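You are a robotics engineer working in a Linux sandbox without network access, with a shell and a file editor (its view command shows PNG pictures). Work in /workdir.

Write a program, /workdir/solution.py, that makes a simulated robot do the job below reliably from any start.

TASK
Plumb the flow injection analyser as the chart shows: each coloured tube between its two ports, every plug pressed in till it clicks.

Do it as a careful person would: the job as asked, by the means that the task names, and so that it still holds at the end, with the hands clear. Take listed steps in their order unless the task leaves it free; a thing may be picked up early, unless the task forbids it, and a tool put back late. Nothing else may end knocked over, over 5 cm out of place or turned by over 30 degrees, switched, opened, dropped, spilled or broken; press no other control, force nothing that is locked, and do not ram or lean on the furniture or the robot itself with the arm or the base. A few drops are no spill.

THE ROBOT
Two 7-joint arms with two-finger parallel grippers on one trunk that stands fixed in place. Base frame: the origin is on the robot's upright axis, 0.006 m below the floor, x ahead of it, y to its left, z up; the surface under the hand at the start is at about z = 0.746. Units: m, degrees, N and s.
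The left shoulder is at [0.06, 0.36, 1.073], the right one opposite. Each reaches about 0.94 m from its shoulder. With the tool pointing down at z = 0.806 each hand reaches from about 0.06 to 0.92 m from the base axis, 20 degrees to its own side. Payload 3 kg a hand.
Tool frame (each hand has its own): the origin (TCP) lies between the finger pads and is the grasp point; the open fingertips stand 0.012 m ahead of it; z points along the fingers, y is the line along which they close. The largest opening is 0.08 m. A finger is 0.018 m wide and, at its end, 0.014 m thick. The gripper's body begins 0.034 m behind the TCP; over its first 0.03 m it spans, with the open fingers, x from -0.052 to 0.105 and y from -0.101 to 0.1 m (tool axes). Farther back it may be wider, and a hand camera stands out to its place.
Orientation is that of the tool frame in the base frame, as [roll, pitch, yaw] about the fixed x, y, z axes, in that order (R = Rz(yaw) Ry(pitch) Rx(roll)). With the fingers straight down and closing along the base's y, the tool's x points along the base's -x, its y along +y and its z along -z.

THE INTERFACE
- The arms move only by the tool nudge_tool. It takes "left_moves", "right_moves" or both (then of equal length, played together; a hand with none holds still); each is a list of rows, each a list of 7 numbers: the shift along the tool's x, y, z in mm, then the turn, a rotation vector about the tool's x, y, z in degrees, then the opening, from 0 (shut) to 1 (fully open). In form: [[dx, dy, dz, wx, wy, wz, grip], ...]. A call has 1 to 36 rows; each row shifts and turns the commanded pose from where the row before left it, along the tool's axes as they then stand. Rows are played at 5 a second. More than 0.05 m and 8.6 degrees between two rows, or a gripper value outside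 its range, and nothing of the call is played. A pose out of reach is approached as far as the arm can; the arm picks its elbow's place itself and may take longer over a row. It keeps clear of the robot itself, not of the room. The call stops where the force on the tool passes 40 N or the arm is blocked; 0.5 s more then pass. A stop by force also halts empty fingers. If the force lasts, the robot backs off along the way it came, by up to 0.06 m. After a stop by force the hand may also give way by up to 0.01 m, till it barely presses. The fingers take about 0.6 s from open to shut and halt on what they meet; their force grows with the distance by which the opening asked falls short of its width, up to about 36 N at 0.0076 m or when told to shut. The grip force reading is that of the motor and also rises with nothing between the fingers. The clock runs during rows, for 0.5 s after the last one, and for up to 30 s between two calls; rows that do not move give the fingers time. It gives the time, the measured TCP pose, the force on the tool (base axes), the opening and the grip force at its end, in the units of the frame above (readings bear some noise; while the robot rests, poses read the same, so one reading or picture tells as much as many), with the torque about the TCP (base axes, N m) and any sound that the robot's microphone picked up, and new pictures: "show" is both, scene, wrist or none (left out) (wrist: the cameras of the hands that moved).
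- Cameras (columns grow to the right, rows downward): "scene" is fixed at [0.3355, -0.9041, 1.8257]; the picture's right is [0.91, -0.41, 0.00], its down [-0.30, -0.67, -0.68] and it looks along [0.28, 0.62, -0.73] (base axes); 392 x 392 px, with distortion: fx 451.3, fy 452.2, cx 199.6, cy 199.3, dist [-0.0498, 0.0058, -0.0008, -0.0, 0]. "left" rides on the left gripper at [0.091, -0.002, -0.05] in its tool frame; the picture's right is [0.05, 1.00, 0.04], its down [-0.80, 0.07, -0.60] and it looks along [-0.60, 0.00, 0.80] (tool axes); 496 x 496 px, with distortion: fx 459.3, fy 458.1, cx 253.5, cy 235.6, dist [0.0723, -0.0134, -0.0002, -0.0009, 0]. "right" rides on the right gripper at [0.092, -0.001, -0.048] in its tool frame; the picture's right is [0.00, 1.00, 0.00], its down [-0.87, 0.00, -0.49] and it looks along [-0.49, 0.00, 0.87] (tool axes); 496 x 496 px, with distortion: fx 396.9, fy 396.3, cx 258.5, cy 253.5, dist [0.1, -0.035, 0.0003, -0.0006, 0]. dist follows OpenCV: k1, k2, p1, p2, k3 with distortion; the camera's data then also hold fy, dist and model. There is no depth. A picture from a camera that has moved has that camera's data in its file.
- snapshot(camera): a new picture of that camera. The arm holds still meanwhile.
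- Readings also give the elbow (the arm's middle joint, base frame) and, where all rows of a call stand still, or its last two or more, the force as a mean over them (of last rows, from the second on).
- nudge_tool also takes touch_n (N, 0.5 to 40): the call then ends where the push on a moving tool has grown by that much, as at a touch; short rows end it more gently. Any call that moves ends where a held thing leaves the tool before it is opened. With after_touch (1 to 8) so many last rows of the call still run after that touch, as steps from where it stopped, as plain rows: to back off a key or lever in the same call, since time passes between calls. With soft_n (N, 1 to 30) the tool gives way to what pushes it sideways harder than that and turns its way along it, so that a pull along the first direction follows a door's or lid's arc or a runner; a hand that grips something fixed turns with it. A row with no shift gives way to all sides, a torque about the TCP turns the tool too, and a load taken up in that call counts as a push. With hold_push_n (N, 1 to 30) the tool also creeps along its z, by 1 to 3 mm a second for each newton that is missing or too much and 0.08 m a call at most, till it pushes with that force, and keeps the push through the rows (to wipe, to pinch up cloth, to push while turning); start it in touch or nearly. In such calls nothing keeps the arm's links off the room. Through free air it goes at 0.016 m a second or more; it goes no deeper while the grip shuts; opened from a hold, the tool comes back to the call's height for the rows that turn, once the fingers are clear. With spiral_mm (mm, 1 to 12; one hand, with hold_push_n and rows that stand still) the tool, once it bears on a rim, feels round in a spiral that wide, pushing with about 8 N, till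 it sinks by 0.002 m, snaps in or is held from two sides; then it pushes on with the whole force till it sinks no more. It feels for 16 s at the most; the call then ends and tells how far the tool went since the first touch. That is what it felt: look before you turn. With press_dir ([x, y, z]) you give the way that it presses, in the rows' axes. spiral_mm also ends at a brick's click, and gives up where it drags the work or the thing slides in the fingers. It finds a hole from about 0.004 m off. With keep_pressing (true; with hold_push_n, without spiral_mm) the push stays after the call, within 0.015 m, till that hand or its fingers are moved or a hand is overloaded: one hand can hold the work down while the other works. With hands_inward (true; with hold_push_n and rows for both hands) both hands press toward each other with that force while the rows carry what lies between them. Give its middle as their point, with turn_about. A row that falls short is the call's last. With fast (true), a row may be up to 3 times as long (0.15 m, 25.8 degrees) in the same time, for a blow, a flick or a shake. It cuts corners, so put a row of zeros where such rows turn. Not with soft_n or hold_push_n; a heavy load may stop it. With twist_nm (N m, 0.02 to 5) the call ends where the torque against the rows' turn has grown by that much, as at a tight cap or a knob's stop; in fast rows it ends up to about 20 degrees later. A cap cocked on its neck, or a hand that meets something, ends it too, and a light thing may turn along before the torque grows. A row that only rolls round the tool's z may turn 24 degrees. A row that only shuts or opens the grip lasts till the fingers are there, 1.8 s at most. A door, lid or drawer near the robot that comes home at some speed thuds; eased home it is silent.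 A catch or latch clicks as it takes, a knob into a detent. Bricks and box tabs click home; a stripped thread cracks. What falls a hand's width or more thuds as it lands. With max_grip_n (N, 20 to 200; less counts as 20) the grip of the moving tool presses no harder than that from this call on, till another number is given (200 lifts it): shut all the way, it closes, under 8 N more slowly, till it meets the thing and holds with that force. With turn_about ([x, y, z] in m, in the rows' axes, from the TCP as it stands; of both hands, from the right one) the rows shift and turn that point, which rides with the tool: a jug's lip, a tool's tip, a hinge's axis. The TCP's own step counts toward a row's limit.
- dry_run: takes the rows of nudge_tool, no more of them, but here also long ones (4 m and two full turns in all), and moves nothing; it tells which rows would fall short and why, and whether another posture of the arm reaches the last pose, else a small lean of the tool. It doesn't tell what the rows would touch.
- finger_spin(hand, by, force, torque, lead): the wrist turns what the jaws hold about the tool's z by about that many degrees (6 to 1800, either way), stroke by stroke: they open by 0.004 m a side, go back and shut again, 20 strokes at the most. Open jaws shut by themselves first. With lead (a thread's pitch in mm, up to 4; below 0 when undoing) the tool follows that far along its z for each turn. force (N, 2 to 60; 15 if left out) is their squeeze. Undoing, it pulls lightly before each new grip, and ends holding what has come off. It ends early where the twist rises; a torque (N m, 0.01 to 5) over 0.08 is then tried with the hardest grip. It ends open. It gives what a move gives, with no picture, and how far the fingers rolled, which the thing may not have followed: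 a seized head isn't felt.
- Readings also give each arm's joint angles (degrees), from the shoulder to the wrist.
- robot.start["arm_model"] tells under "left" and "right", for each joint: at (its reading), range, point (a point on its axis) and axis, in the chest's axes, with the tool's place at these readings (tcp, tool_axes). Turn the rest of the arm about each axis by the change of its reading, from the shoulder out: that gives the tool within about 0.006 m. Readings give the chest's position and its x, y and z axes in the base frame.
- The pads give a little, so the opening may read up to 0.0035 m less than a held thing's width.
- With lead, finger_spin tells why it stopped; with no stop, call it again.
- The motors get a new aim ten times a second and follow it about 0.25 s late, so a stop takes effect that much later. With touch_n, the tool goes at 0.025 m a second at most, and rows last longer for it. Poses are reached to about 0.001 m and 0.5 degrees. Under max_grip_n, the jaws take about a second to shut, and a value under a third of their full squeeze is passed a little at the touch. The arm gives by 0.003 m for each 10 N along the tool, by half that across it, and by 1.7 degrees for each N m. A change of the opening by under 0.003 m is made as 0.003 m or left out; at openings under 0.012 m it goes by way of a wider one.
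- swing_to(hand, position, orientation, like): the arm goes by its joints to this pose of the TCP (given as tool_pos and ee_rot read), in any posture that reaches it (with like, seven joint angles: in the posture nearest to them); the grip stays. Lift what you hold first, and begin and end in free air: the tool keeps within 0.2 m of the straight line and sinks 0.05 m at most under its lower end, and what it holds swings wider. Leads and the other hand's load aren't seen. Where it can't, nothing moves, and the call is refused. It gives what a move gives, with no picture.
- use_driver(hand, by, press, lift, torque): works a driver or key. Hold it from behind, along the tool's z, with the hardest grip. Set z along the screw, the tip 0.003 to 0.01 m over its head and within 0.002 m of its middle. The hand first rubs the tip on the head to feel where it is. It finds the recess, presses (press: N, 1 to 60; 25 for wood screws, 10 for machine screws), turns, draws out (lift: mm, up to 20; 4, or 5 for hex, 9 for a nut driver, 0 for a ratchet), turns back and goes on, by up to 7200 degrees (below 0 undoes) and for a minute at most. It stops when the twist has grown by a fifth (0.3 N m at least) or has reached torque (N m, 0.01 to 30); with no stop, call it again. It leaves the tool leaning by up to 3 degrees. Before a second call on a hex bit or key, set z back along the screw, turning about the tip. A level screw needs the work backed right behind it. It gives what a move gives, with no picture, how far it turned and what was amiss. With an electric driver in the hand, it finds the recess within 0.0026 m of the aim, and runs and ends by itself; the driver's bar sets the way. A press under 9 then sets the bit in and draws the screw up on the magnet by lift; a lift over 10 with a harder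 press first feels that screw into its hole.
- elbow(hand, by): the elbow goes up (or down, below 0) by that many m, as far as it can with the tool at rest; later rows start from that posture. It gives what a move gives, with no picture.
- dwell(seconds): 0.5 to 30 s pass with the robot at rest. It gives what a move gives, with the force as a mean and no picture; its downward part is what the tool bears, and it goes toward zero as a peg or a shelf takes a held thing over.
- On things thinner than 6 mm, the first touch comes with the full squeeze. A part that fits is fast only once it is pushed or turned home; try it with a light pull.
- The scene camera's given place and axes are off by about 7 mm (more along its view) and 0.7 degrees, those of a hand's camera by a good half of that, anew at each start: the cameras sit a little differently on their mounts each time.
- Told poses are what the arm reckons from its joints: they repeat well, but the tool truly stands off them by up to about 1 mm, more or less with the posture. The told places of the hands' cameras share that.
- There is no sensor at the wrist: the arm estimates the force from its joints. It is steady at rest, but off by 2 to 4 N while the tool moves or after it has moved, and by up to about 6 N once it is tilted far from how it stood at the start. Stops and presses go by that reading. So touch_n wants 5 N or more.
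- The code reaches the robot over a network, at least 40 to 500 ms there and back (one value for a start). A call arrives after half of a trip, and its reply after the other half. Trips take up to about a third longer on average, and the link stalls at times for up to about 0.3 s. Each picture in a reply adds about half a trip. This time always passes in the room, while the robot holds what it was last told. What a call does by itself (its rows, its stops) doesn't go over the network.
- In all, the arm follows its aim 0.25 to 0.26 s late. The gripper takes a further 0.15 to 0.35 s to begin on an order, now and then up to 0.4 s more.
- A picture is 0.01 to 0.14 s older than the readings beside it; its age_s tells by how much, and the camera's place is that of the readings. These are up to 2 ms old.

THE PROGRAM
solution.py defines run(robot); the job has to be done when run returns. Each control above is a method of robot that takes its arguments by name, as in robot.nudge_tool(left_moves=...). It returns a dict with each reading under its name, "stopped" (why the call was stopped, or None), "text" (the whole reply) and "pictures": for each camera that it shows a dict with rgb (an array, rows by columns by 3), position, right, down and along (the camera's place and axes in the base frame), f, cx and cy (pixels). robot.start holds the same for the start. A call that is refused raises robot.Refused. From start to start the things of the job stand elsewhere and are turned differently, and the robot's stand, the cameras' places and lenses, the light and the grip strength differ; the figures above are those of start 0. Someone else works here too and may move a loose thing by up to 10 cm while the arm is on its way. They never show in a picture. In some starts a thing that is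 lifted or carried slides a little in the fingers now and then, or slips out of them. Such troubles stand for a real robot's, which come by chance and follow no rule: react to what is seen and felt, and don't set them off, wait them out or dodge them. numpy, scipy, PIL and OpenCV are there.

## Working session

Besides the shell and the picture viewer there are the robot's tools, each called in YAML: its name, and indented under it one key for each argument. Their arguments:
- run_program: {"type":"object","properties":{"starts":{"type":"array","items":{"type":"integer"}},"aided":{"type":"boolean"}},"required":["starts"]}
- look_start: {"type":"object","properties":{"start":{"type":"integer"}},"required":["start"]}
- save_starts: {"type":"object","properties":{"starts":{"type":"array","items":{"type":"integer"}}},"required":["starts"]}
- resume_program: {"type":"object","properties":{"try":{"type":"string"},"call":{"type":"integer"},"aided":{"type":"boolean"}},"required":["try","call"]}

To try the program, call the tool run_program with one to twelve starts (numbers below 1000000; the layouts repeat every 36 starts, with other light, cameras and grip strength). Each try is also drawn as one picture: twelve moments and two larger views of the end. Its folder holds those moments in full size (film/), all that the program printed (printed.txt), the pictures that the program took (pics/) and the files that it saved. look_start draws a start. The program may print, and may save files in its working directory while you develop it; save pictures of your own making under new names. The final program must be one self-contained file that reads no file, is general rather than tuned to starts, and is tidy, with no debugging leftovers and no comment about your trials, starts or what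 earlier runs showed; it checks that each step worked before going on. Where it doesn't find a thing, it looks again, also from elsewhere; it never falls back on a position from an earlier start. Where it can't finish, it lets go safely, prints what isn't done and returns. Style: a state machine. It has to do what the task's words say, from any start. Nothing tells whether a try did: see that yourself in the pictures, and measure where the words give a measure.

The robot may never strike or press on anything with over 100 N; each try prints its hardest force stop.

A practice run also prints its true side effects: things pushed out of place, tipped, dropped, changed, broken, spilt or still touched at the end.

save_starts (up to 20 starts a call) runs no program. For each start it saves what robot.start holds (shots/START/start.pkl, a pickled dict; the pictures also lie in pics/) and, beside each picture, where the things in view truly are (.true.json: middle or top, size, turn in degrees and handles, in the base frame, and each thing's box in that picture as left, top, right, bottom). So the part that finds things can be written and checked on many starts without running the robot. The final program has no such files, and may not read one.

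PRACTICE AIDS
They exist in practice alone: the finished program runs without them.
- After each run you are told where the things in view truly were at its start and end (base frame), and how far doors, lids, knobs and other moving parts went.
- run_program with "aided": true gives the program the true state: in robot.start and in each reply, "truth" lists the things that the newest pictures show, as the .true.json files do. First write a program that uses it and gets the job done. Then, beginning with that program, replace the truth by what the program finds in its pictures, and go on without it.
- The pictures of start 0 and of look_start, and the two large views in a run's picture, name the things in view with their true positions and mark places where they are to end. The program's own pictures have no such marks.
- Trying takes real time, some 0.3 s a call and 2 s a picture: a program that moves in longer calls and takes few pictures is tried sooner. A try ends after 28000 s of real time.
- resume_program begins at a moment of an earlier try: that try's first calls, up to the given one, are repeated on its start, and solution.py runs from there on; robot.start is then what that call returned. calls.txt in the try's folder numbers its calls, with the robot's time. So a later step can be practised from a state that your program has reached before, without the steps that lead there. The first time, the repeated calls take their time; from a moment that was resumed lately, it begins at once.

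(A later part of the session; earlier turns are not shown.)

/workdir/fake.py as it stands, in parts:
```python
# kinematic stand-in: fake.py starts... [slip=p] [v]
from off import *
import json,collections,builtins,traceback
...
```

```bash
cd /workdir && sed -n 1,340p src/i_job.py
```

```text
# ---------------------------------------------------------------- the job

IN_FINGERS = ((0.002, 0.0006, 0.002, 7, 1.5), (0.004, 0.001, 0.005, 30, 2.5))  # as gripped, and if it has slid
ON_TABLE = ((0.0015, 0.002, 0.002, 6, 6), (0.007, 0.004, 0.004, 25, 8))  # lying flat, and if it is propped up
HOVER = 0.012  # the tip's height over the port while it is looked at
SETBACKS_A_TUBE, ROUNDS, TRIES_A_PORT = 8, 4, 4
TIME_LIMIT = 6000.0  # seconds, after which no further tube is begun
LIGHT_PUSH, FULL_PUSH = 11.0, 31.0  # newtons
OUTWARD_GIVE = 0.29  # an arm that is pushed up also gives away from its shoulder, by this share


class Job:
    """The state machine. Each state is a method that gives the next one."""

    def __init__(self, robot):
        self.rig = Rig(robot)
        self.panel = self.planner = None
        self.palettes, self.links, self.lying, self.decoys = {}, {}, {}, []
        self.queue, self.progress = [], {}
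        self.colour, self.plans, self.plan = None, {}, None
        self.holds, self.seated, self.seat = {}, [], None
        self.setbacks, self.misses = [], 0

    def run(self):
        state = self.survey
        while state is not None:
            state = self.step(state)

    def step(self, state):
        pops = self.rig.pops
        self.rig.whim = 2.0 * self.setbacks.count(state.__name__)
        try:
            following = state()
        except Setback as setback:
            print(f"{self.colour or 'analyser'}, {state.__name__}: {setback}")
            self.setbacks.append(state.__name__)
            following = self.take_stock
        if self.rig.pops > pops and len(self.seated) == 1 and state != self.draw_back:
            self.seated.clear()
            following = self.take_stock
        return following if following is None or len(self.setbacks) < 2 * SETBACKS_A_TUBE else self.finish

    # ------------------------------------------------------------ helpers

    def cruise(self):
        """A height at which a hanging tube passes over everything."""
        return self.rig.floor + 0.37

    def rest(self, hand):
        return Pose(np.array([0.5, 0.36 * SIDE[hand], self.cruise()]), fingers_down(-40 * SIDE[hand]))

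    def witness(self, view, colour=None):
        return Witness(view, self.palettes[view.hand], colour or self.colour, self.panel.scale)

    def held_plug(self, hand):
        return self.rig.pose(hand).then(self.holds[hand].grip.inverse())

    def grips(self, hand, hold):
        """Whether the jaws stand as they should with this hold."""
        if hold.kind == "tube":
            return 0.0006 < self.rig.width(hand) < 0.005
        return -0.0035 < self.rig.width(hand) - 2 * BODY_RADIUS * self.panel.scale < 0.002

    def measure_grip(self, hand, views, slack=0.0007):
        """Finds the plug in this hand's fingers anew."""
        fit = locate([self.witness(view) for view in views], self.held_plug(hand), IN_FINGERS, slack)
        if fit.score < 0.3 or not self.grips(hand, self.holds[hand]):
            raise Setback("the plug doesn't show in the fingers")
        self.holds[hand] = self.holds[hand]._replace(grip=fit.plug.inverse().then(self.rig.pose(hand)))

    def close_on(self, hand, hold):
        self.rig.jaws(hand, SHUT)
        if not self.grips(hand, hold):
            raise Setback(f"the jaws closed to {1000 * self.rig.width(hand):.1f} mm")
        self.holds[hand] = hold

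    def let_go(self, hand, opening):
        self.holds.pop(hand, None)
        self.rig.jaws(hand, opening)

    def withdraw(self, hand):
        """Opens a hand and draws it back from whatever it is near, if there is room for that."""
        rig = self.rig
        self.let_go(hand, max(rig.asked[hand], WIDE))
        pose = rig.pose(hand)
        if pose.p[2] < rig.floor + 0.15 or norm(pose.p - rig.pose(OTHER[hand]).p) < 0.25:
            with contextlib.suppress(Setback):
                rig.go(*({hand: pose.backed(back).shifted([0, aside * SIDE[hand], up])} for back, aside, up in
                         ((0.08, 0, 0), (0.05, 0.03, 0), (0, 0, 0.08), (0.03, 0, 0), (0, 0.06, 0.03))))

    def carry(self, goals, vias=None):
        """Travels with a tube that is fast at both ends, neither pulling it taut nor winding it round the fingers."""
        rig, plan = self.rig, self.plan

        def excess(poses):
            ends = [poses[hand].then(hold.grip.inverse()).p for hand, hold in self.holds.items()]
            ends += [self.planner.seated(port, 0).p for port in self.seated]
            wound = 0.0
            if plan.fitter in self.holds and self.holds[plan.fitter].kind == "rear":
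                x, y, _ = max(poses[plan.fitter].into(ends), key=norm)
                wound = x - 0.3 * abs(y) - 0.015
            return np.array([norm(ends[0] - ends[-1]) - TETHER, wound])

        now = rig.stance().poses
        most = np.max([(0.0, 0.0), excess(now), excess({**now, **goals})], axis=0) + 0.006
        rig.travel(goals, vias=vias, allowed=lambda poses: all(excess(poses) < most))

    def view_of(self, hand, target, yaw, lean, distance):
        """Takes the camera to look at a target, as near to this way as is easy; the other hand rests."""
        rig, other = self.rig, OTHER[hand]
        options = [(abs(off) / 60 + abs(more) / 20, rig.aimed(hand, target, yaw + off, lean + more, distance))
                   for off in (0, -25, 25, -50, 50, -90, 90, -135, 135, 180) for more in (0, -15, 15)]
        pose = rig.cheapest(options, lambda pose: rig.strain({hand: pose, other: self.rest(other)}))[1]
        if pose is None:
            raise Setback("no place to look from")
        rig.asked[hand] = FULL_OPENING
        rig.travel({hand: pose, other: self.rest(other)}, rig.floor + 0.2)
        return rig.look(hand)

    def overviews(self, x, y, lean, distance):
        """Both cameras look at their own side of the table."""
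        rig = self.rig
        rig.asked = dict.fromkeys(HANDS, FULL_OPENING)
        rig.travel({hand: rig.aimed(hand, [x, y * SIDE[hand], rig.floor], 0, lean, distance) for hand in HANDS})
        return [rig.look(hand) for hand in HANDS]

    def lying_plugs(self, witness, decoys=()):
        screens = [thing for name, thing in self.rig.room.items() if name not in (*HANDS, "housing")]
        return find_lying(witness, self.panel, screens, decoys)

    def note_lying(self, views):
        """Notes where the tubes that are still to be fitted lie in these views."""
        for colour in self.unfinished():
            found = max((self.lying_plugs(self.witness(view, colour), self.decoys) for view in views),
                        key=lambda fits: sum(fit.score - SURE for fit in fits))
            if found:
                self.lying[colour] = np.mean([fit.plug.backed(0.02).p for fit in found], axis=0)

    def unfinished(self):
        return [colour for colour in COLOURS if len(self.progress.get(colour, ())) < 2]

    def free_ports(self):
        return [port for port in PORTS if not any(port in seated for seated in self.progress.values())]

    def set_panel(self, panel):
        self.panel, self.planner, self.rig.floor = panel, Planner(self.rig, panel), panel.table
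        self.rig.room.update(analyser_parts(panel))

    def follow_panel(self, view):
        """The analyser is light and may slide, so its place is taken anew from this view."""
        self.set_panel(track(view, self.panel, self.free_ports()))

    # ------------------------------------------------------------ looking round

    def survey(self):
        """Finds the analyser and sets the cameras right on its ports."""
        rig = self.rig
        views = self.overviews(0.66, 0.27 - 0.03 * (len(self.setbacks) % 4), 20, 0.6)
        panel = find_panel(views, rig.floor + PANEL_HEIGHT)
        if panel is None:
            views.append(self.view_of(HANDS[len(self.setbacks) % 2], [0.66, 0.0, rig.floor], 0, 20, 0.55))
            panel = find_panel(views[-1:], rig.floor + PANEL_HEIGHT) or find_panel(views, rig.floor + PANEL_HEIGHT)
        if panel is None:
            raise Setback("the analyser doesn't show")
        for hand in HANDS:
            for yaw, lean, distance in ((0, 15, 0.36), (-85, 40, 0.3), (-165, 15, 0.3)):
                views.append(self.view_of(hand, panel.pose.p, yaw * SIDE[hand], lean, distance))
        for _ in range(2):
            panel, fixes, miss = calibrate(views, panel)
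        if miss > 0.5:
            raise Setback("the views of the ports disagree")
        for view in views:
            view.correct(fixes[view.hand])
        rig.fixes = fixes
        self.set_panel(panel)
        self.palettes = {hand: Palette([view for view in views if view.hand == hand], panel) for hand in HANDS}
        return self.study_chart

    def study_chart(self):
        """Reads which ports each tube joins, and sees what stands beside the chart."""
        for hand, aside in itertools.product(HANDS[::-1], (0.0, -0.13, 0.13)):
            target = [0.97, self.panel.pose.p[1] + aside, self.panel.table + 0.13]
            view = self.view_of(hand, target, -12 * SIDE[hand], 45, 0.62)
            chart = read_chart(view, self.palettes[hand], self.panel)
            if chart is not None:
                break
        else:
            raise Setback("the chart can't be read")
        links, pose, half = chart
        room = self.rig.room
        room["chart"] = Body.block(pose, -half - 0.01, half + 0.01)
        known = [thing for name, thing in room.items() if name not in HANDS]
        room.update({view.hand: find_standing(view, self.panel.table, known)
                     for view in self.overviews(0.98, 0.43, 38, 0.7)})
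        self.links = links
        self.queue = ROUNDS * sorted(links, key=lambda colour: np.dot(np.sum(links[colour], axis=0), [1, 0.1]))
        return self.next_tube

    def search(self):
        """Looks all over the table for the tube."""
        places = [(0.66, 0.27, 20, 0.6), (0.48, 0.2, 5, 0.5), (0.6, 0.48, 15, 0.55), (0.8, 0.22, 15, 0.5)]
        for place in np.roll(places, -len(self.setbacks), axis=0):
            self.note_lying(self.overviews(*place))
            if self.colour in self.lying:
                return self.pick
        raise Setback("the tube doesn't show anywhere")

    def inspect(self):
        """Looks whether a port that had its plug stands empty again."""
        self.colour, self.seated = None, []
        for hand, (yaw, lean) in itertools.product(HANDS, ((0, 35), (-80, 15))):
            view = self.view_of(hand, self.panel.pose.out([0, 0.05 * SIDE[hand], 0]), yaw * SIDE[hand], lean, 0.38)
            for seated in self.progress.values():
                seated[:] = [port for port in seated
                             if sight_port(view, self.panel.port(port), self.panel.scale, 0.008, 0.88) is None]
        return self.next_tube if self.waiting() else self.finish

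    # ------------------------------------------------------------ choosing the next step

    def waiting(self):
        return [colour for colour in self.queue if colour in self.unfinished() and self.rig.reply["time"] < TIME_LIMIT]

    def next_tube(self):
        self.setbacks, self.decoys, self.plan = [], [], None
        if not self.waiting():
            return self.inspect
        self.colour = self.waiting()[0]
        self.queue.remove(self.colour)
        self.seated = self.progress.setdefault(self.colour, [])
        self.plans = {hand: self.planner.link(hand, self.links[self.colour]) for hand in HANDS}
        if all(plan.seats is None for plan in self.plans.values()):
            print(f"{self.colour}: its ports are out of reach")
            return self.next_tube
        return self.choose

    def can_offer(self, hand, hold, plan):
        """Whether this hold lets the plan's fitter take the plug from behind."""
        seat = plan.seats[len(self.seated)]
        return hand == plan.helper and hold.kind == "front" and 3 < slant_of(hold.grip) - seat.slant < 45

    def best_plan(self, hand, hold):
        """The plan with the least cost, counting how often the tube would have to change hands."""
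        def cost(plan):
            if plan.seats is None or self.can_offer(hand, hold, plan):
                return plan.cost
            return plan.cost + (1.5 if hand == plan.fitter else 3.0)

        plan = min(self.plans.values(), key=cost)
        return plan._replace(cost=cost(plan))

    def choose(self):
        """The next step, from what is seated and what the hands hold."""
        if len(self.seated) == 2:
            return self.next_tube
        if len(self.setbacks) >= SETBACKS_A_TUBE:
            return self.put_down if self.holds else self.next_tube
        if not self.holds:
            return self.unplug if self.seated else self.pick if self.colour in self.lying else self.search
        hand, hold = next(iter(self.holds.items()))
        if self.plan is None:
            self.plan = self.best_plan(hand, hold)
        ready = hand == self.plan.fitter and hold.kind == "rear"
        if len(self.holds) == 2:
            return self.bring_first if ready else self.change_hands
        if self.can_offer(hand, hold, self.plan):
            return self.hand_over
        if self.seated:
            return self.bring_second if ready else self.put_down
        return self.catch

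    def take_stock(self):
        """After a setback: feels what the hands still hold. A step that failed twice gets a fresh grip."""
        rig = self.rig
        rig.call("dwell", seconds=1.0)
        for hand in HANDS:
            if hand not in self.holds or not self.grips(hand, self.holds[hand]):
                self.withdraw(hand)
        if not self.links:
            return self.survey if self.panel is None else self.study_chart
        if self.colour is None:
            return self.inspect
        lowest = min((rig.pose(hand).p[2] for hand in self.holds), default=np.inf)
        if lowest < self.panel.z + 0.12 and not self.seated:
            with contextlib.suppress(Setback):
                rig.go({hand: rig.pose(hand).shifted(0.12 * UP) for hand in HANDS})
        if self.holds and self.setbacks.count(self.setbacks[-1]) % 2 == 0:
            return self.change_hands if len(self.holds) == 2 else self.put_down
        return self.choose

    # ------------------------------------------------------------ taking a tube up

    def grasps(self, witness, plugs):
        """Ways to take the lying tube, each as (cost, (what is gripped, hold))."""
        scale = self.panel.scale
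        for plug in plugs:
            plug = Pose(plug.p, frame(plug.R[:, 2], UP))
            for slant, skew in itertools.product((10, 5, 0), (0, -15, 15)):
                hold = Hold("front", front_grip(slant, scale), 0.205)
                yield (10 - slant) / 15 + abs(skew) / 25, (plug.turned(EX, skew), hold)
            for slant, way in itertools.product((0, -15), (0, 180)):
                grip = Pose(np.zeros(3), turn(EX, way)).then(cross_grip(0.0, slant))
                yield 0.8 + abs(slant) / 30 + way / 360, (plug, Hold("body", grip, 0.205))
            for count, place in list(enumerate(trace_tube(witness, plug, 0.07)))[3::2]:
                for slant, way in itertools.product((0, -15, -30), (0, 180)):
                    grip = Pose(np.zeros(3), turn(EX, way)).then(cross_grip(0.0, slant, 0.01))
                    yield 2.0 + abs(slant) / 30 + way / 360, (place, Hold("tube", grip, 0.205 - 0.005 * count))

    def landing(self, place, hold):
        """The tool's pose for a grasp, with the fingertips just on what the thing lies on."""
        tool = place.then(hold.grip)
        ground = self.panel.table if hold.kind == "tube" else place.p[2] - BODY_RADIUS * self.panel.scale
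        lowest = tool.out([[-0.009, 0, FINGERTIP], [0.009, 0, FINGERTIP]])[:, 2].min()
        return tool.backed((lowest - ground) / tool.R[2, 2])

    def pick(self):
        """Takes the tube off the table, by the front of a plug if that can be done."""
        rig, place = self.rig, self.lying.pop(self.colour)
        hand = "left" if place[1] > 0 else "right"
        outward = bearing(place - rig.chains[hand].points[0])
        far = self.witness(self.view_of(hand, place, outward - 100 * SIDE[hand], 18, 0.32))
        plugs = [fit.plug for fit in self.lying_plugs(far)]
        if not plugs:
            self.decoys = [*self.decoys[-2:], place]
            raise Setback("the tube isn't where it seemed to lie")
        self.lying[self.colour] = plugs[0].backed(0.02).p
        clutter = np.max([self.witness(far.view, colour).image[..., 0] for colour in COLOURS], axis=0)
        soles = np.array([[(x, y * way, FINGERTIP) for x in range(-9, 10, 3) for y in range(9, 29, 3)]
                          for way in (-1, 1)]) * [0.001, 0.001, 1]

        def strain(option):
            tool = self.landing(*option)
            return 12 * far.view.sample(tool.out(soles), clutter).mean() + rig.strain({hand: tool}, 0.025)

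        options = [(cost + self.best_plan(hand, grasp[1]).cost, grasp) for cost, grasp in self.grasps(far, plugs)]
        grasp = rig.cheapest(options, strain)[1]
        if grasp is None:
            raise Setback("the tube can't be reached")
        place, hold = grasp
        rig.asked[hand] = 0.025
        rig.travel({hand: self.landing(place, hold).shifted(0.045 * UP)}, rig.floor + 0.19)
```

```bash
cd /workdir && sed -n 341,700p src/i_job.py
```

```text
        near = self.witness(rig.look(hand))
        plug = min(plugs, key=lambda plug: norm(plug.p - place.p))
        if hold.kind == "tube":
            across = place.out(np.outer(np.linspace(-0.005, 0.005, 11), EY))
            there = near.view.sample(across[None], near.image)[..., 0].max() > 0.4
        else:
            fit = locate([near, far], plug, ON_TABLE, 0.0007)
            there = fit.scores[0] > SURE
            place = fit.plug.then(plug.inverse().then(place))
        if not there:
            raise Setback("the tube has been moved")
        tool = self.landing(place, hold)
        rig.move(hand, tool.shifted(0.004 * UP))
        if rig.shift(hand, tool.p - 0.003 * UP - rig.pose(hand).p, CREEP, touch_n=6):
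            rig.shift(hand, 0.0003 * UP, CREEP)
        if hold.kind != "tube":
            hold = hold._replace(grip=Pose(place.into(rig.pose(hand).p) * [1, 0, 1], hold.grip.R))
        self.close_on(hand, hold)
        self.plan = None
        del self.lying[self.colour]
        rig.move(hand, tool.shifted(0.02 * UP))
        over = np.mean([plug.p for plug in plugs], axis=0) - 0.04 * heading(outward)
        rig.travel({hand: Pose(over, tool.R).at_height(rig.floor + 0.25)})
        return self.choose

    # ------------------------------------------------------------ from hand to hand

    def catch(self):
        """The free hand takes the hanging plug by its front; a tube that has kept a bend is turned to suit."""
        rig = self.rig
        (holder, hold), = self.holds.items()
        catcher, side = OTHER[holder], SIDE[holder]
        toward_camera = hold.kind != "rear" and hold.grip.R[2, 0] < 0
        R = fingers_down(50 * side, -20) if toward_camera else fingers_down(-90 * side, -5)
        top = Pose(self.planner.clearing + 0.09 * UP, R)
        under = top.out([0.04 if toward_camera else -0.03, 0, 0]) - hold.hang * UP
        slant = SPREAD_APART + (max(self.plan.seats[int(hold.kind == "rear")].slant, 0)
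                                if catcher == self.plan.helper else 0)
        grip = front_grip(slant, self.panel.scale)
        aside, ready = (Pose(under, fingers_down(yaw * side)).then(grip) for yaw in (80, 50))
        rig.asked[catcher] = 0.04
        rig.travel({holder: top, catcher: aside.backed(0.13)}, self.cruise() - 0.08)
        witnesses = [self.witness(rig.look(catcher))]
        rig.travel({catcher: ready.backed(0.12)})
        witnesses.insert(0, self.witness(rig.look(catcher)))
        fit = find_hanging(witnesses, top.p)
        if fit is None:
            raise Setback("no plug hangs from the hand")
        options = []
        for spin, roll in itertools.product((0, -35, 35, -70, 70, -110, 110, 180), range(-180, 180, 15)):
            motion = Pose(top.p, turn(UP, spin)).then(Pose(-top.p, np.eye(3)))
            plug = motion.then(fit.plug)
            plug = Pose(plug.p, frame(plug.R[:, 2], -ready.R[:, 2])).turned(UP, roll)
            for skew in (0, -12, 12):
                tool = plug.turned(EX, skew).then(grip)
                cost = abs(spin) / 50 + abs(skew) / 30 + norm(ready.step_to(tool)[3:]) / 40 + 2 * max(0, -tool.R[2, 2])
                options.append((cost, (plug, skew, {holder: motion.then(top), catcher: tool})))
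        best = rig.cheapest(options, lambda option: rig.strain(option[2]))[1]
        if best is None:
            raise Setback("the hanging plug can't be reached")
        plug, skew, poses = best
        rig.travel({**poses, catcher: poses[catcher].backed(0.1)})
        far = rig.look(catcher)
        rig.move(catcher, poses[catcher].backed(0.04), STEADY)
        fit = fit_plug([self.witness(rig.look(catcher)), self.witness(far)], plug, SWUNG, 4)
        if fit.scores[0] < SURE:
            raise Setback("the hanging plug has swung away")
        rig.move(catcher, fit.plug.turned(EX, skew).then(grip))
        self.close_on(catcher, Hold("front", grip, 0.205))
        return self.choose

    def side_by_side(self, holder, wanted):
        """Stops that bring the hand that caught the lower plug round to these poses, shifted into the clearing."""
        rig, catcher = self.rig, OTHER[holder]
        low = self.planner.clearing - 0.11 * UP + 0.05 * SIDE[holder] * EY
        goals = {hand: pose.shifted(low - wanted[holder].p) for hand, pose in wanted.items()}
        if rig.pose(catcher).p[2] > rig.pose(holder).p[2] - 0.08:
            return [rig.stance().poses, goals]
        halfway = {hand: rig.chains[hand].way(rig.pose(hand), pose, 0.5)[0] for hand, pose in goals.items()}
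        aside = 0.12 * unit((wanted[catcher].p - wanted[holder].p) * [1, 1, 0]) - 0.06 * UP
        halfway[catcher] = Pose(halfway[holder].p + aside, halfway[catcher].R)
        return [halfway, goals]

    def change_hands(self):
        """The hand that caught the lower plug lifts it, and the first hand lets its end down."""
        rig = self.rig
        holder, catcher = self.holds
        side = SIDE[holder]
        wanted = {holder: Pose(np.zeros(3), rig.pose(holder).R),
                  catcher: Pose(np.array([0.0, -0.12 * side, 0.06]), fingers_down(75 * side, 60))}
        options = [(abs(spin) / 40, self.side_by_side(holder, {**wanted, holder: wanted[holder].turned(UP, spin)}))
                   for spin in range(-120, 121, 30)]
        stops = rig.cheapest(options, lambda stops: rig.strain(stops[-1], 0.04))[1]
        if stops is None:
            raise Setback("the hands can't stand side by side")
        self.carry(stops[-1], stops[:-1])
        self.let_go(holder, 0.04)
        rig.travel({holder: rig.pose(holder).shifted([0, 0.09 * side, 0.07]),
                    catcher: rig.pose(catcher).at_height(self.cruise())})
        return self.choose

    def hand_over(self):
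        """The helper offers its plug, and the fitter takes it from behind."""
        rig, plan = self.rig, self.plan
        fitter, helper = plan.fitter, plan.helper
        slant = plan.seats[len(self.seated)].slant
        meeting = self.planner.meeting(fitter, self.holds[helper].grip, slant, *self.seated)[1]
        if meeting is None:
            raise Setback("the hands can't meet")
        plug, offering = meeting
        grip = rear_grip(slant)
        rig.asked[fitter] = WIDE
        goals = {fitter: plug.then(grip).backed(0.13), helper: offering}
        if self.seated:
            self.carry(goals)
        else:
            rig.travel(goals, self.cruise())
        views = []
        for back, pace in ((0.028, STEADY), (0.0, SLOW)):
            views.insert(0, rig.look(fitter))
            self.measure_grip(helper, views)
            held = self.held_plug(helper)
            tool = Pose(held.p, frame(held.R[:, 2], plug.R[:, 0])).then(grip)
            *aside, behind = tool.into(rig.pose(fitter).p)
            if norm(aside) > -0.15 * behind:
                rig.move(fitter, tool.backed(-0.8 * behind), pace)
            rig.move(fitter, tool.backed(back), pace)
        self.close_on(fitter, Hold("rear", grip, 0.18))
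        self.let_go(helper, WIDE)
        rig.move(helper, rig.pose(helper).backed(0.03).shifted(0.03 * held.R[:, 2]), STEADY)
        return self.choose

    # ------------------------------------------------------------ at the ports

    def pressing(self, seat):
        """The fitter's pose when the plug, as it lies in the fingers, is home."""
        return self.planner.seated(seat.port, seat.yaw).then(self.holds[self.plan.fitter].grip)

    def over_port(self, height):
        """The fitter's pose that holds its plug upright with the tip this high over its port."""
        return self.pressing(self.seat).shifted((height + TIP_LENGTH * self.panel.scale) * UP)

    def tip_to_port(self):
        tip = self.held_plug(self.plan.fitter).backed(-(BODY_HALF + TIP_LENGTH) * self.panel.scale)
        return self.panel.port(self.seat.port) - tip.p

    def take_seat(self, helping):
        """Fixes how the fitter stands over its next port; gives what `helping` finds for the helper then."""
        rig, fitter, planned = self.rig, self.plan.fitter, self.plan.seats[len(self.seated)]
        found = {}

        def strain(seat):
            cost = rig.strain({fitter: self.pressing(seat)})
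            if cost < np.inf:
                more, found[seat] = helping(self.pressing(seat))
                cost += max(more - 1.0, 0.0)
            return cost

        options = [(abs(off) / 40, planned._replace(yaw=planned.yaw + off)) for off in range(-60, 61, 15)]
        self.seat = rig.cheapest(options, strain)[1]
        if self.seat is None:
            raise Setback("the port can't be reached with this grip")
        return found[self.seat]

    def come_down(self, helper_pose):
        """From high over the port, both hands go down to where the port now is."""
        rig, plan = self.rig, self.plan
        was = self.panel.port(self.seat.port)
        self.follow_panel(rig.look(plan.fitter))
        moved = self.panel.port(self.seat.port) - was
        if norm(moved) > 0.015:
            return self.choose
        self.carry({plan.fitter: self.over_port(0.05), plan.helper: helper_pose.shifted(moved + 0.038 * UP)})
        rig.go({plan.fitter: self.over_port(HOVER), plan.helper: helper_pose.shifted(moved)}, pace=SLOW)
        return self.line_up

    def bring_first(self):
        """Both hands carry the tube to its first port."""
        plan = self.plan
        first, second = plan.seats
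        _, waiting = self.take_seat(functools.partial(
            self.planner.meeting, plan.fitter, self.holds[plan.helper].grip, second.slant, first.port))
        high = {plan.fitter: self.over_port(HOVER + 0.12), plan.helper: waiting.shifted(0.12 * UP)}
        self.carry(high, self.side_by_side(plan.fitter, high))
        return self.come_down(waiting)

    def bring_second(self):
        """The fitter carries the free plug round the seated one to its port, and the helper goes to watch."""
        rig, plan = self.rig, self.plan
        watching = self.take_seat(functools.partial(self.planner.lookout, plan.fitter))
        first, second = self.panel.port(self.seated[0]), self.panel.port(self.seat.port)
        rise = np.sqrt(max(TETHER ** 2 - norm(second - first) ** 2, 0))
        high = self.over_port(np.clip(rise, 0.05, 0.11))
        aside = watching.shifted([0, -0.08 * SIDE[plan.fitter], 0.06])
        chain, start = rig.chains[plan.fitter], rig.pose(plan.fitter)
        parts = np.linspace(0, 1, int(abs(chain.yaw(high) - chain.yaw(start)) / 80) + 3)[1:-1]
        orbit = [Pose(first - 0.04 * heading(chain.yaw(pose)) + 0.14 * UP, pose.R)
                 for pose in chain.way(start, high, parts)]
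        self.carry({plan.fitter: high, plan.helper: aside}, [{plan.fitter: pose, plan.helper: aside} for pose in orbit])
        return self.come_down(watching)

    def line_up(self):
        """Both cameras see the plug and the ports together; the plug is set upright at its port's mouth."""
        rig, plan = self.rig, self.plan
        views = [rig.look(plan.fitter), rig.look(plan.helper)]
        for view in views[::-1]:
            self.follow_panel(view)
        place = self.panel.port(self.seat.port)
        ports = sorted(self.free_ports(), key=lambda port: norm(self.panel.port(port) - place))
        anchored = [anchor(view, self.panel, ports) for view in views]
        self.measure_grip(plan.fitter, views, 0.0003 if all(anchored) else 0.0007)
        rig.move(plan.fitter, self.over_port(0.006), 0.003)
        for gain in (0.7, 0.5, 0.4, 0.4, 0.3):
            rig.shift(plan.fitter, self.tip_to_port() * [gain, gain, 0] - CREEP * UP, SLOW)
        return self.press

    def press(self):
        """Presses straight down till the plug clicks, or gives up if its tip stands on the rim."""
        rig, hand = self.rig, self.plan.fitter
        clicks = rig.clicks
        if self.misses >= 2:
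            rig.shift(hand, -0.005 * UP, CREEP, touch_n=6)
            down = -UP @ rig.pose(hand).R
            rig.play({hand: [np.zeros(6)] * 3}, hold_push_n=9, spiral_mm=self.misses, press_dir=down.tolist())
        start = aim = rig.pose(hand).p
        inward = unit((rig.chains[hand].points[0] - start) * [1, 1, 0])
        for _ in range(20):
            entered = self.tip_to_port()[2] > 0.0012
            if rig.clicks > clicks or rig.force(hand)[2] > (FULL_PUSH if entered else LIGHT_PUSH + 3 * self.misses):
                break
            give = rig.pose(hand).p[2] - aim[2]
            step = 0.001 if give < 0.001 else 0.0025
            ahead = start + inward * OUTWARD_GIVE * (give + 0.5 * step) * (give >= 0.001)
            ahead[2] = aim[2] - step
            aim = rig.pose(hand).p if rig.shift(hand, ahead - aim, 0.0013) else ahead
        rig.shift(hand, np.append(start[:2], rig.pose(hand).p[2]) - aim, 0.003)
        return self.release if rig.clicks > clicks else self.draw_back

    def draw_back(self):
        """No click came: the plug is lifted off its port for another try."""
        rig, hand = self.rig, self.plan.fitter
        rig.shift(hand, 0.025 * UP, 0.003)
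        self.misses = (self.misses + 1) % TRIES_A_PORT
        if not self.misses:
            raise Setback("the plug doesn't go in")
        rig.move(hand, self.over_port(HOVER))
        return self.line_up

    def release(self):
        rig, hand = self.rig, self.plan.fitter
        self.seated.append(self.seat.port)
        self.misses = 0
        self.let_go(hand, AJAR)
        rig.shift(hand, 0.024 * UP, SLOW)
        rig.go(*({hand: rig.pose(hand).shifted(lift * UP)} for lift in (0.11, 0.07, 0.03, 0.0)))
        return self.choose

    # ------------------------------------------------------------ going back a step, and the end

    def unplug(self):
        """The tube's other end is loose, so the seated plug is drawn out to begin anew with it in hand."""
        self.plan = self.plan or min(self.plans.values(), key=lambda plan: plan.cost)
        rig, hand, port = self.rig, self.plan.fitter, self.seated[0]
        witness = self.witness(self.view_of(hand, self.panel.port(port), 0, 5, 0.3))
        self.follow_panel(witness.view)
        yaws = range(0, 360, 15)
        rays = np.array([[radius * heading(yaw) + (0.03 + radius) * UP for radius in (0.012, 0.016, 0.02)]
                         for yaw in yaws])
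        tube = witness.view.sample(self.panel.port(port) + rays, witness.image)[..., 0].mean(1)
        seat = min((self.planner.seat(hand, port, yaws[tube.argmax()] + way) for way in (0, 180)),
                   key=lambda pair: pair[0])[1]
        if seat is None:
            raise Setback("the seated plug can't be reached")
        grip = rear_grip(seat.slant)
        tool = self.planner.seated(port, seat.yaw).then(grip)
        rig.asked[hand] = 0.026
        rig.travel({hand: tool.shifted(0.1 * UP)}, rig.floor + 0.2)
        rig.move(hand, tool.shifted(0.02 * UP))
        rig.shift(hand, tool.p - rig.pose(hand).p, 0.002, touch_n=12)
        if self.setbacks.count("unplug") > 1:
            self.seated.clear()
        self.close_on(hand, Hold("rear", grip, 0.18))
        self.seated.clear()
        rig.shift(hand, 0.03 * UP, 0.003)
        rig.move(hand, tool.shifted(0.12 * UP), STEADY)
        return self.choose

    def put_down(self):
        """Lays the held end down: on a free part of the table, or close by if the other end is seated."""
        rig = self.rig
        if len(self.holds) == 2:
            return self.change_hands
        hand, = self.holds
        if self.seated:
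            with contextlib.suppress(Setback):
                rig.go(*({hand: rig.pose(hand).at_height(self.panel.z + height)} for height in (0.05, 0.07, 0.1)),
                       pace=SLOW)
        else:
            taken = np.array([*self.lying.values(), *map(self.panel.port, PORTS)])
            spots = level_grid((0.42, 0.68), (0.2, 0.45), rig.floor + 0.04, 0.04).reshape(-1, 3) * [1, SIDE[hand], 1]
            spot = Pose(spots[cdist(spots, taken).min(1).argmax()], fingers_down(-90 * SIDE[hand]))
            along = 0.08 * SIDE[hand] * EY
            rig.travel({hand: spot.shifted(0.23 * UP - along), OTHER[hand]: self.rest(OTHER[hand])}, self.cruise())
            rig.move(hand, spot.shifted(along), STEADY)
            self.lying[self.colour] = spot.p - 0.035 * UP
        self.withdraw(hand)
        return self.choose

    def finish(self):
        """Lets go, takes the hands clear and tells what is left undone."""
        rig = self.rig
        with contextlib.suppress(Setback):
            if len(self.holds) == 2:
                self.withdraw(self.plan.helper)
            if self.holds:
                self.put_down()
        for hand in HANDS:
            with contextlib.suppress(Setback):
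                self.withdraw(hand)
        with contextlib.suppress(Setback):
            rig.travel({hand: self.rest(hand) for hand in HANDS}, rig.floor + 0.25)
        missing = self.unfinished()
        print("not plumbed: " + ", ".join(missing) if missing else "all tubes are plumbed")


def run(robot):
    Job(robot).run()
```

```bash
cd /workdir && sed -i "s/^from off import \*/exec(open('off.py').read())/" fake.py && export OMP_NUM_THREADS=1 && (timeout 550 python fake.py 0 1 2 v > v/f1.txt 2>&1 & timeout 550 python fake.py 3 5 6 v > v/f2.txt 2>&1; wait); cat v/f1.txt v/f2.txt
```

```text
0 [  0.67  -0.04   0.79 -19.2 ] sim 1775 cpu 87 {'call': 587, 'pic': 123, 'dev': 29, 'swing': 154, 'badswing': 11} 
   blu se PK HO CA !no clear way! CA !no clear way! PD PK CA !no clear way! CA !no clear way! PD PK CA !no clear way! CA !no clear way! PD PK CA !no clear way! CA !no clear way! PD  
   yel PK HO CA !no clear way! CA !no clear way! PD PK CA !no clear way! CA !no clear way! PD PK CA !no clear way! CA !no clear way! PD PK CA !no clear way! CA !no clear way! PD  
   red PK CA !no clear way! CA !no clear way! PD PK CA !no clear way! CA !no clear way! PD PK HO CA !no clear way! CA !no clear way! PD PK HO CA !no clear way! CA !no clear way! PD  
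   gre PK HO CA !no clear way! CA !no clear way! PD PK CA !no clear way! CA !no clear way! PD PK HO CA !no clear way! CA !no clear way! PD PK HO CA !no clear way! CA !no clear way! PD  
   ora PK CA !no clear way! CA !no clear way! PD PK CA !no clear way! CA !no clear way! PD PK CA !no clear way! CA !no clear way! PD PK CA !no clear way! CA !no clear way! PD  
   pur PK CA !no clear way! CA !no clear way! PD PK HO CA !no clear way! CA !no clear way! PD PK !no clear way! CA !no clear way! CA !no clear way! PD !an arm fell short! PD !an arm fell short! PD !an arm fell short! PD !an arm fell short! PD !an arm fell short! PD !an arm fell short! PD !an arm fell short! PD !an arm fell short
{'next_tube': 2, 'pick': 7, 'catch': 73, 'put_down': 3}
1 [ 0.63  0.12  0.78 -0.31] sim 4715 cpu 178 {'call': 1550, 'dev': 123, 'swing': 502, 'pic': 341, 'badswing': 8} 
   blu se PK !the tube can't be reac! PK !the tube can't be reac! PK !the tube can't be reac! PK !the tube can't be reac! PK !the tube can't be reac! PK !the tube can't be reac! PK !the tube can't be reac! PK !the tube can't be reac!  
   yel PK HO CA !no clear way! CA !no clear way! PD PK CA !no clear way! CA !no clear way! PD PK CA !no clear way! CA !no clear way! PD PK CA !no clear way! CA !no clear way! PD  
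   red PK CA !no clear way! CA !no clear way! PD PK CA !no clear way! CA !no clear way! PD PK CA !no clear way! CA !no clear way! PD PK CA !no clear way! CA !no clear way! PD  
   gre PK HO CA !no clear way! CA !no clear way! PD PK HO CA B1 l2.7 OK 20:-90/0 HO B2 OK 12:-35/0  
   ora PK HO CA !no clear way! CA !no clear way! PD PK HO CA !no clear way! CA !no clear way! PD PK CA !no clear way! CA !no clear way! PD PK HO CA B1 l2.7 OK 30:-90/0 HO B2 OK 22:-35/0  
   pur PK HO CA !no clear way! CA !no clear way! PD PK HO CA !no clear way! CA B1 l2.8 OK 40:-90/0 HO B2 OK 31:-55/0  
   bla PK HO CA !no clear way! CA !no clear way! PD PK CA !no clear way! CA !no clear way! PD PK !no clear way! HO CA !no clear way! CA !no clear way! PD PK HO CA !no clear way! PD  
   blu PK !the tube can't be reac! PK !the tube can't be reac! PK !the tube can't be reac! PK !the tube can't be reac! PK !the tube can't be reac! PK !the tube can't be reac! PK !the tube can't be reac! PK !the tube can't be reac!  
   yel PK CA CH HO CA !no clear way! CA !no clear way! PD PK CA !no clear way! CA !no clear way! PD PK CA !no clear way! CA !no clear way! PD PK CA !no clear way! CA !no clear way! PD  
   red PK CA !no clear way! CA CH HO CA !no clear way! PD PK CA !no clear way! CA !no clear way! PD PK CA !an arm fell short! CA !an arm fell short! PD !no clear way! CA !no clear way! PD !an arm fell short! PD  
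   bla PK HO CA !no clear way! CA !no clear way! PD PK HO CA !no clear way! CA !no clear way! PD PK HO CA B1 l1.7 OK 41:-75/0 HO B2 OK 42:-0/0  
   blu PK !the tube can't be reac! PK !the tube can't be reac! PK !the tube can't be reac! PK !the tube can't be reac! PK !the tube can't be reac! PK !the tube can't be reac! PK !the tube can't be reac! PK !the tube can't be reac!  
   yel PK CA !no clear way! CA !no clear way! PD PK CA !no clear way! CA !no clear way! PD PK CA !no clear way! CA !no clear way! PD PK !no clear way! CA !no clear way! PD  
   red PK CA !no clear way! CA !no clear way! PD PK CA CH HO CA !no clear way! CA !no clear way! PD PK CA !no clear way! CA CH HO CA !no clear way! PD PK CA !no clear way! CA !no clear way! PD  
   blu PK !the tube can't be reac! PK !the tube can't be reac! PK !the tube can't be reac! PK !the tube can't be reac! PK !the tube can't be reac! PK !the tube can't be reac! PK !the tube can't be reac! PK !the tube can't be reac!  
   yel PK CA CH HO CA !no clear way! CA !no clear way! PD PK CA !no clear way! CA !no clear way! PD PK CA !no clear way! CA !no clear way! PD PK CA !no clear way! CA !no clear way! PD  
   red PK CA !no clear way! CA CH HO CA !no clear way! PD PK CA !no clear way! CA !no straight way! PD !an arm fell short! CA !an arm fell short! CA !no clear way! PD PK CA !no clear way! PD  
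    !red, yellow, blue!
{'next_tube': 5, 'pick': 25, 'hand_over': 3, 'catch': 134, 'put_down': 7}
2 [  0.63  -0.11   0.79 -15.48] sim 6283 cpu 259 {'call': 2045, 'pic': 423, 'dev': 49, 'swing': 520} 
   blu se PK HO CA !no clear way! CA !no clear way! PD PK HO CA !no clear way! CA !no clear way! PD PK HO CA !no clear way! CA !no clear way! PD PK CA !no clear way! CA !no clear way! PD  
   yel PK HO CA !no clear way! CA !no clear way! PD PK HO CA !no clear way! CA !no clear way! PD PK HO CA !no clear way! CA !no clear way! PD PK HO CA !no clear way! CA !no clear way! PD  
   red PK HO CA !no clear way! CA !no clear way! PD PK HO CA !no clear way! CA !no clear way! PD PK HO !no straight way! CA !no clear way! CA !no clear way! PD PK HO CA !no clear way! PD  
   gre PK HO CA !no clear way! CA !no clear way! PD PK HO CA !no clear way! CA !no clear way! PD PK HO CA !no clear way! CA !no clear way! PD PK CA !no clear way! CA !no clear way! PD  
   ora PK CA !no clear way! CA !no clear way! PD PK CA !no clear way! CA !no clear way! PD PK CA !no clear way! CA !no clear way! PD PK CA !no clear way! CA !no clear way! PD  
   pur PK HO CA !no clear way! CA !no clear way! PD PK CA !no clear way! CA !no clear way! PD PK CA !no clear way! CA !no clear way! PD PK CA !no clear way! CA !no clear way! PD  
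   bla PK HO CA !no clear way! CA !no clear way! PD PK CA !no clear way! CA !no clear way! PD PK CA !no clear way! CA !no clear way! PD PK CA !no clear way! CA !no clear way! PD  
   blu PK HO CA !no clear way! CA !no clear way! PD PK HO CA !no clear way! CA !no clear way! PD PK CA !no clear way! CA !no clear way! PD PK HO CA !no clear way! CA !no clear way! PD  
   yel PK HO CA !no clear way! CA !no clear way! PD PK HO CA !no clear way! CA !no clear way! PD PK HO CA !no clear way! CA !no clear way! PD PK HO CA !no clear way! CA !no clear way! PD  
   red PK HO CA !no clear way! CA !no clear way! PD PK HO CA !no clear way! CA !no clear way! PD PK HO CA !no clear way! CA !no clear way! PD PK CA !no clear way! CA !no clear way! PD  
   gre PK CA !no clear way! CA !no clear way! PD PK HO CA !no clear way! CA !no clear way! PD PK HO CA !no clear way! CA !no clear way! PD PK HO CA !no clear way! CA !no clear way! PD  
   ora PK CA !no clear way! CA !no clear way! PD PK CA !no clear way! CA !no clear way! PD PK CA !no clear way! CA !no clear way! PD PK CA !no clear way! CA !no clear way! PD  
   pur PK CA !no clear way! CA !no clear way! PD PK CA !no clear way! CA !no clear way! PD PK CA !no clear way! CA !no clear way! PD PK CA !no clear way! CA !no clear way! PD  
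   bla PK CA !no clear way! CA !no clear way! PD PK CA !no clear way! CA !no clear way! PD PK CA !no clear way! CA !no clear way! PD PK CA !no clear way! CA !no clear way! PD  
   blu PK HO CA !no clear way! CA !no clear way! PD PK HO CA !no clear way! CA !no clear way! PD PK HO CA !no clear way! CA !no clear way! PD PK HO CA !no clear way! CA !no clear way! PD  
   yel PK HO CA !no clear way! CA !no clear way! PD PK CA !no clear way! CA !no clear way! PD PK HO CA !no clear way! CA !no clear way! PD PK HO CA !no clear way! CA !no clear way! PD  
   red PK HO CA !no clear way! CA !no clear way! PD PK HO CA !no clear way! CA !no clear way! PD PK CA !no clear way! CA !no clear way! PD PK HO CA !no clear way! CA !no clear way! PD  
   gre PK HO CA !no clear way! CA !no clear way! PD PK HO CA !no clear way! CA !no clear way! PD PK HO CA !no clear way! CA !no clear way! PD PK HO CA !no clear way! CA !no clear way! PD  
   ora PK CA !no clear way! CA !no clear way! PD PK CA !no clear way! CA !no clear way! PD PK CA !no clear way! CA !no clear way! PD PK CA !no clear way! CA !no clear way! PD  
   pur PK CA !no clear way! CA !no clear way! PD PK CA !no clear way! CA !no clear way! PD PK CA !no clear way! CA !no clear way! PD PK CA !no clear way! CA !no clear way! PD  
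    !red, orange, yellow, g!
{'next_tube': 4, 'pick': 17, 'hand_over': 5, 'catch': 223, 'put_down': 9}
3 [ 0.71 -0.09  0.78  6.55] sim 3878 cpu 156 {'call': 1287, 'pic': 271, 'dev': 439, 'swing': 407, 'badswing': 10} 
   blu se PK HO CA !no clear way! CA !no clear way! PD PK HO CA !no clear way! CA B1 r3.2 OK 10:60/0 HO B2 OK 00:-38/0  
   yel PK HO CA !no clear way! CA !no clear way! PD PK HO CA !no clear way! CA !no clear way! PD PK HO CA !no clear way! CA !no clear way! PD PK HO CA !no clear way! CA !no clear way! PD  
   red PK CA !no clear way! CA !no clear way! PD PK HO CA !no clear way! CA !no clear way! PD PK CA !no clear way! CA !no clear way! PD PK CA !no clear way! CA !no clear way! PD  
   gre PK HO CA !no clear way! CA B1 r1.5 OK 20:60/0 HO B2 OK 12:-28/0  
   ora PK CA CH HO CA !no clear way! CA !no clear way! PD PK CA !no clear way! CA !no clear way! PD PK CA !no clear way! CA !no clear way! PD PK CA !no clear way! CA !no clear way! PD  
   pur PK HO CA !no clear way! CA !no clear way! PD PK CA !no clear way! CA !no clear way! PD PK CA !no clear way! CA !no clear way! PD PK CA !no clear way! CA CH HO CA !no clear way! PD  
   bla PK HO CA B1 r1.7 OK 41:75/0 HO B2 OK 42:7/0  
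   yel PK HO CA !no clear way! CA !no clear way! PD PK HO CA !no clear way! CA B1 r1.7 OK 11:75/0 HO B2 OK 01:-53/0  
   red PK CA !no clear way! CA !no clear way! PD PK CA !no clear way! CA !no clear way! PD PK CA !no clear way! CA CH HO CA !no clear way! PD PK CA !no clear way! CA !no clear way! PD  
   ora PK CA CH HO CA !no clear way! CA !no clear way! PD PK CA !no clear way! CA !no clear way! PD PK CA !no clear way! CA !no clear way! PD PK CA !no clear way! CA !no clear way! PD  
   pur PK CA !no clear way! CA !no clear way! PD PK CA !no clear way! CA !no clear way! PD PK CA !no clear way! CA !no clear way! PD PK CA !no clear way! CA !no clear way! PD  
   red PK CA !no clear way! CA CH HO CA !no clear way! PD PK CA !no clear way! CA !no clear way! PD PK CA !no clear way! CA !no clear way! PD PK CA !no clear way! CA !no clear way! PD !an arm fell short! PD !an arm fell short! PD !an arm fell short! PD !an arm fell short! PD !an arm fell short! PD !an arm fell short! PD !an arm 
{'next_tube': 2, 'pick': 8, 'hand_over': 3, 'catch': 131, 'put_down': 6, 'bring_second': 2, 'change_hands': 2}
5 [  0.67  -0.08   0.78 -25.28] sim 6222 cpu 261 {'call': 1985, 'pic': 404, 'dev': 7, 'swing': 571} 
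   blu se PK HO CA !no clear way! CA !no clear way! PD PK CA !no clear way! CA !no clear way! PD PK CA !no clear way! CA !no clear way! PD PK CA !no clear way! CA !no clear way! PD  
   yel PK HO CA !no clear way! CA !no clear way! PD PK HO CA !no clear way! CA !no clear way! PD PK HO CA !no clear way! CA !no clear way! PD PK HO CA !no clear way! CA !no clear way! PD  
   red PK HO CA !no clear way! CA !no clear way! PD PK HO CA !no clear way! CA !no clear way! PD PK HO CA !no clear way! CA !no clear way! PD PK HO CA !no clear way! CA !no clear way! PD  
   gre PK HO CA !no clear way! CA !no clear way! PD PK CA !no clear way! CA !no clear way! PD PK CA !no clear way! CA !no clear way! PD PK CA !no clear way! CA !no clear way! PD  
   ora PK CA !no clear way! CA !no clear way! PD PK CA !no clear way! CA !no clear way! PD PK CA !no clear way! CA !no clear way! PD PK CA !no clear way! CA !no clear way! PD  
   pur PK HO CA !no clear way! CA !no clear way! PD PK CA !no clear way! CA !no clear way! PD PK CA !no clear way! CA !no clear way! PD PK CA !no clear way! CA !no clear way! PD  
   bla PK HO CA !no clear way! CA !no clear way! PD PK HO CA !no clear way! CA !no clear way! PD PK HO CA !no clear way! CA !no clear way! PD PK HO CA !no clear way! CA !no clear way! PD  
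   blu PK CA !no clear way! CA !no clear way! PD PK CA !no clear way! CA !no clear way! PD PK CA !no clear way! CA !no clear way! PD PK CA !no clear way! CA !no clear way! PD  
   yel PK HO CA !no clear way! CA !no clear way! PD PK HO CA !no clear way! CA !no clear way! PD PK HO CA !no clear way! CA !no clear way! PD PK HO CA !no clear way! CA !no clear way! PD  
   red PK HO CA !no clear way! CA !no clear way! PD PK HO CA !no clear way! CA !no clear way! PD PK HO CA !no clear way! CA !no clear way! PD PK HO CA !no clear way! CA !no clear way! PD  
   gre PK CA !no clear way! CA !no clear way! PD PK CA !no clear way! CA !no clear way! PD PK CA !no clear way! CA !no clear way! PD PK CA !no clear way! CA !no clear way! PD  
   ora PK CA !no clear way! CA !no clear way! PD PK CA !no clear way! CA !no clear way! PD PK CA !no clear way! CA !no clear way! PD PK CA !no clear way! CA !no clear way! PD  
   pur PK CA !no clear way! CA !no clear way! PD PK CA !no clear way! CA !no clear way! PD PK CA !no clear way! CA !no clear way! PD PK CA !no clear way! CA !no clear way! PD  
   bla PK HO CA !no clear way! CA !no clear way! PD PK CA !no clear way! CA !no clear way! PD PK HO CA !no clear way! CA !no clear way! PD PK HO !no straight way! CA !no clear way! PD  
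   blu PK CA !no clear way! CA !no clear way! PD PK CA !no clear way! CA !no clear way! PD PK CA !no clear way! CA !no clear way! PD PK CA !no clear way! CA !no clear way! PD  
   yel PK HO CA !no clear way! CA !no clear way! PD PK HO CA !no clear way! CA !no clear way! PD PK HO CA !no clear way! CA !no clear way! PD PK HO CA !no clear way! CA !no clear way! PD  
   red PK HO CA !no clear way! CA !no clear way! PD PK HO CA !no clear way! CA !no clear way! PD PK HO CA !no clear way! CA !no clear way! PD PK HO CA !no clear way! CA !no clear way! PD  
   gre PK CA !no clear way! CA !no clear way! PD PK CA !no clear way! CA !no clear way! PD PK CA !no clear way! CA !no clear way! PD PK CA !no clear way! CA !no clear way! PD  
   ora PK CA !no clear way! CA !no clear way! PD PK CA !no clear way! CA !no clear way! PD PK CA !no clear way! CA !no clear way! PD PK CA !no clear way! CA !no clear way! PD  
   pur PK CA !no clear way! CA !no clear way! PD PK CA !no clear way! CA !no clear way! PD PK CA !no clear way! CA !no clear way! PD PK CA !no clear way! CA !no clear way! PD  
    !red, orange, yellow, g!
```

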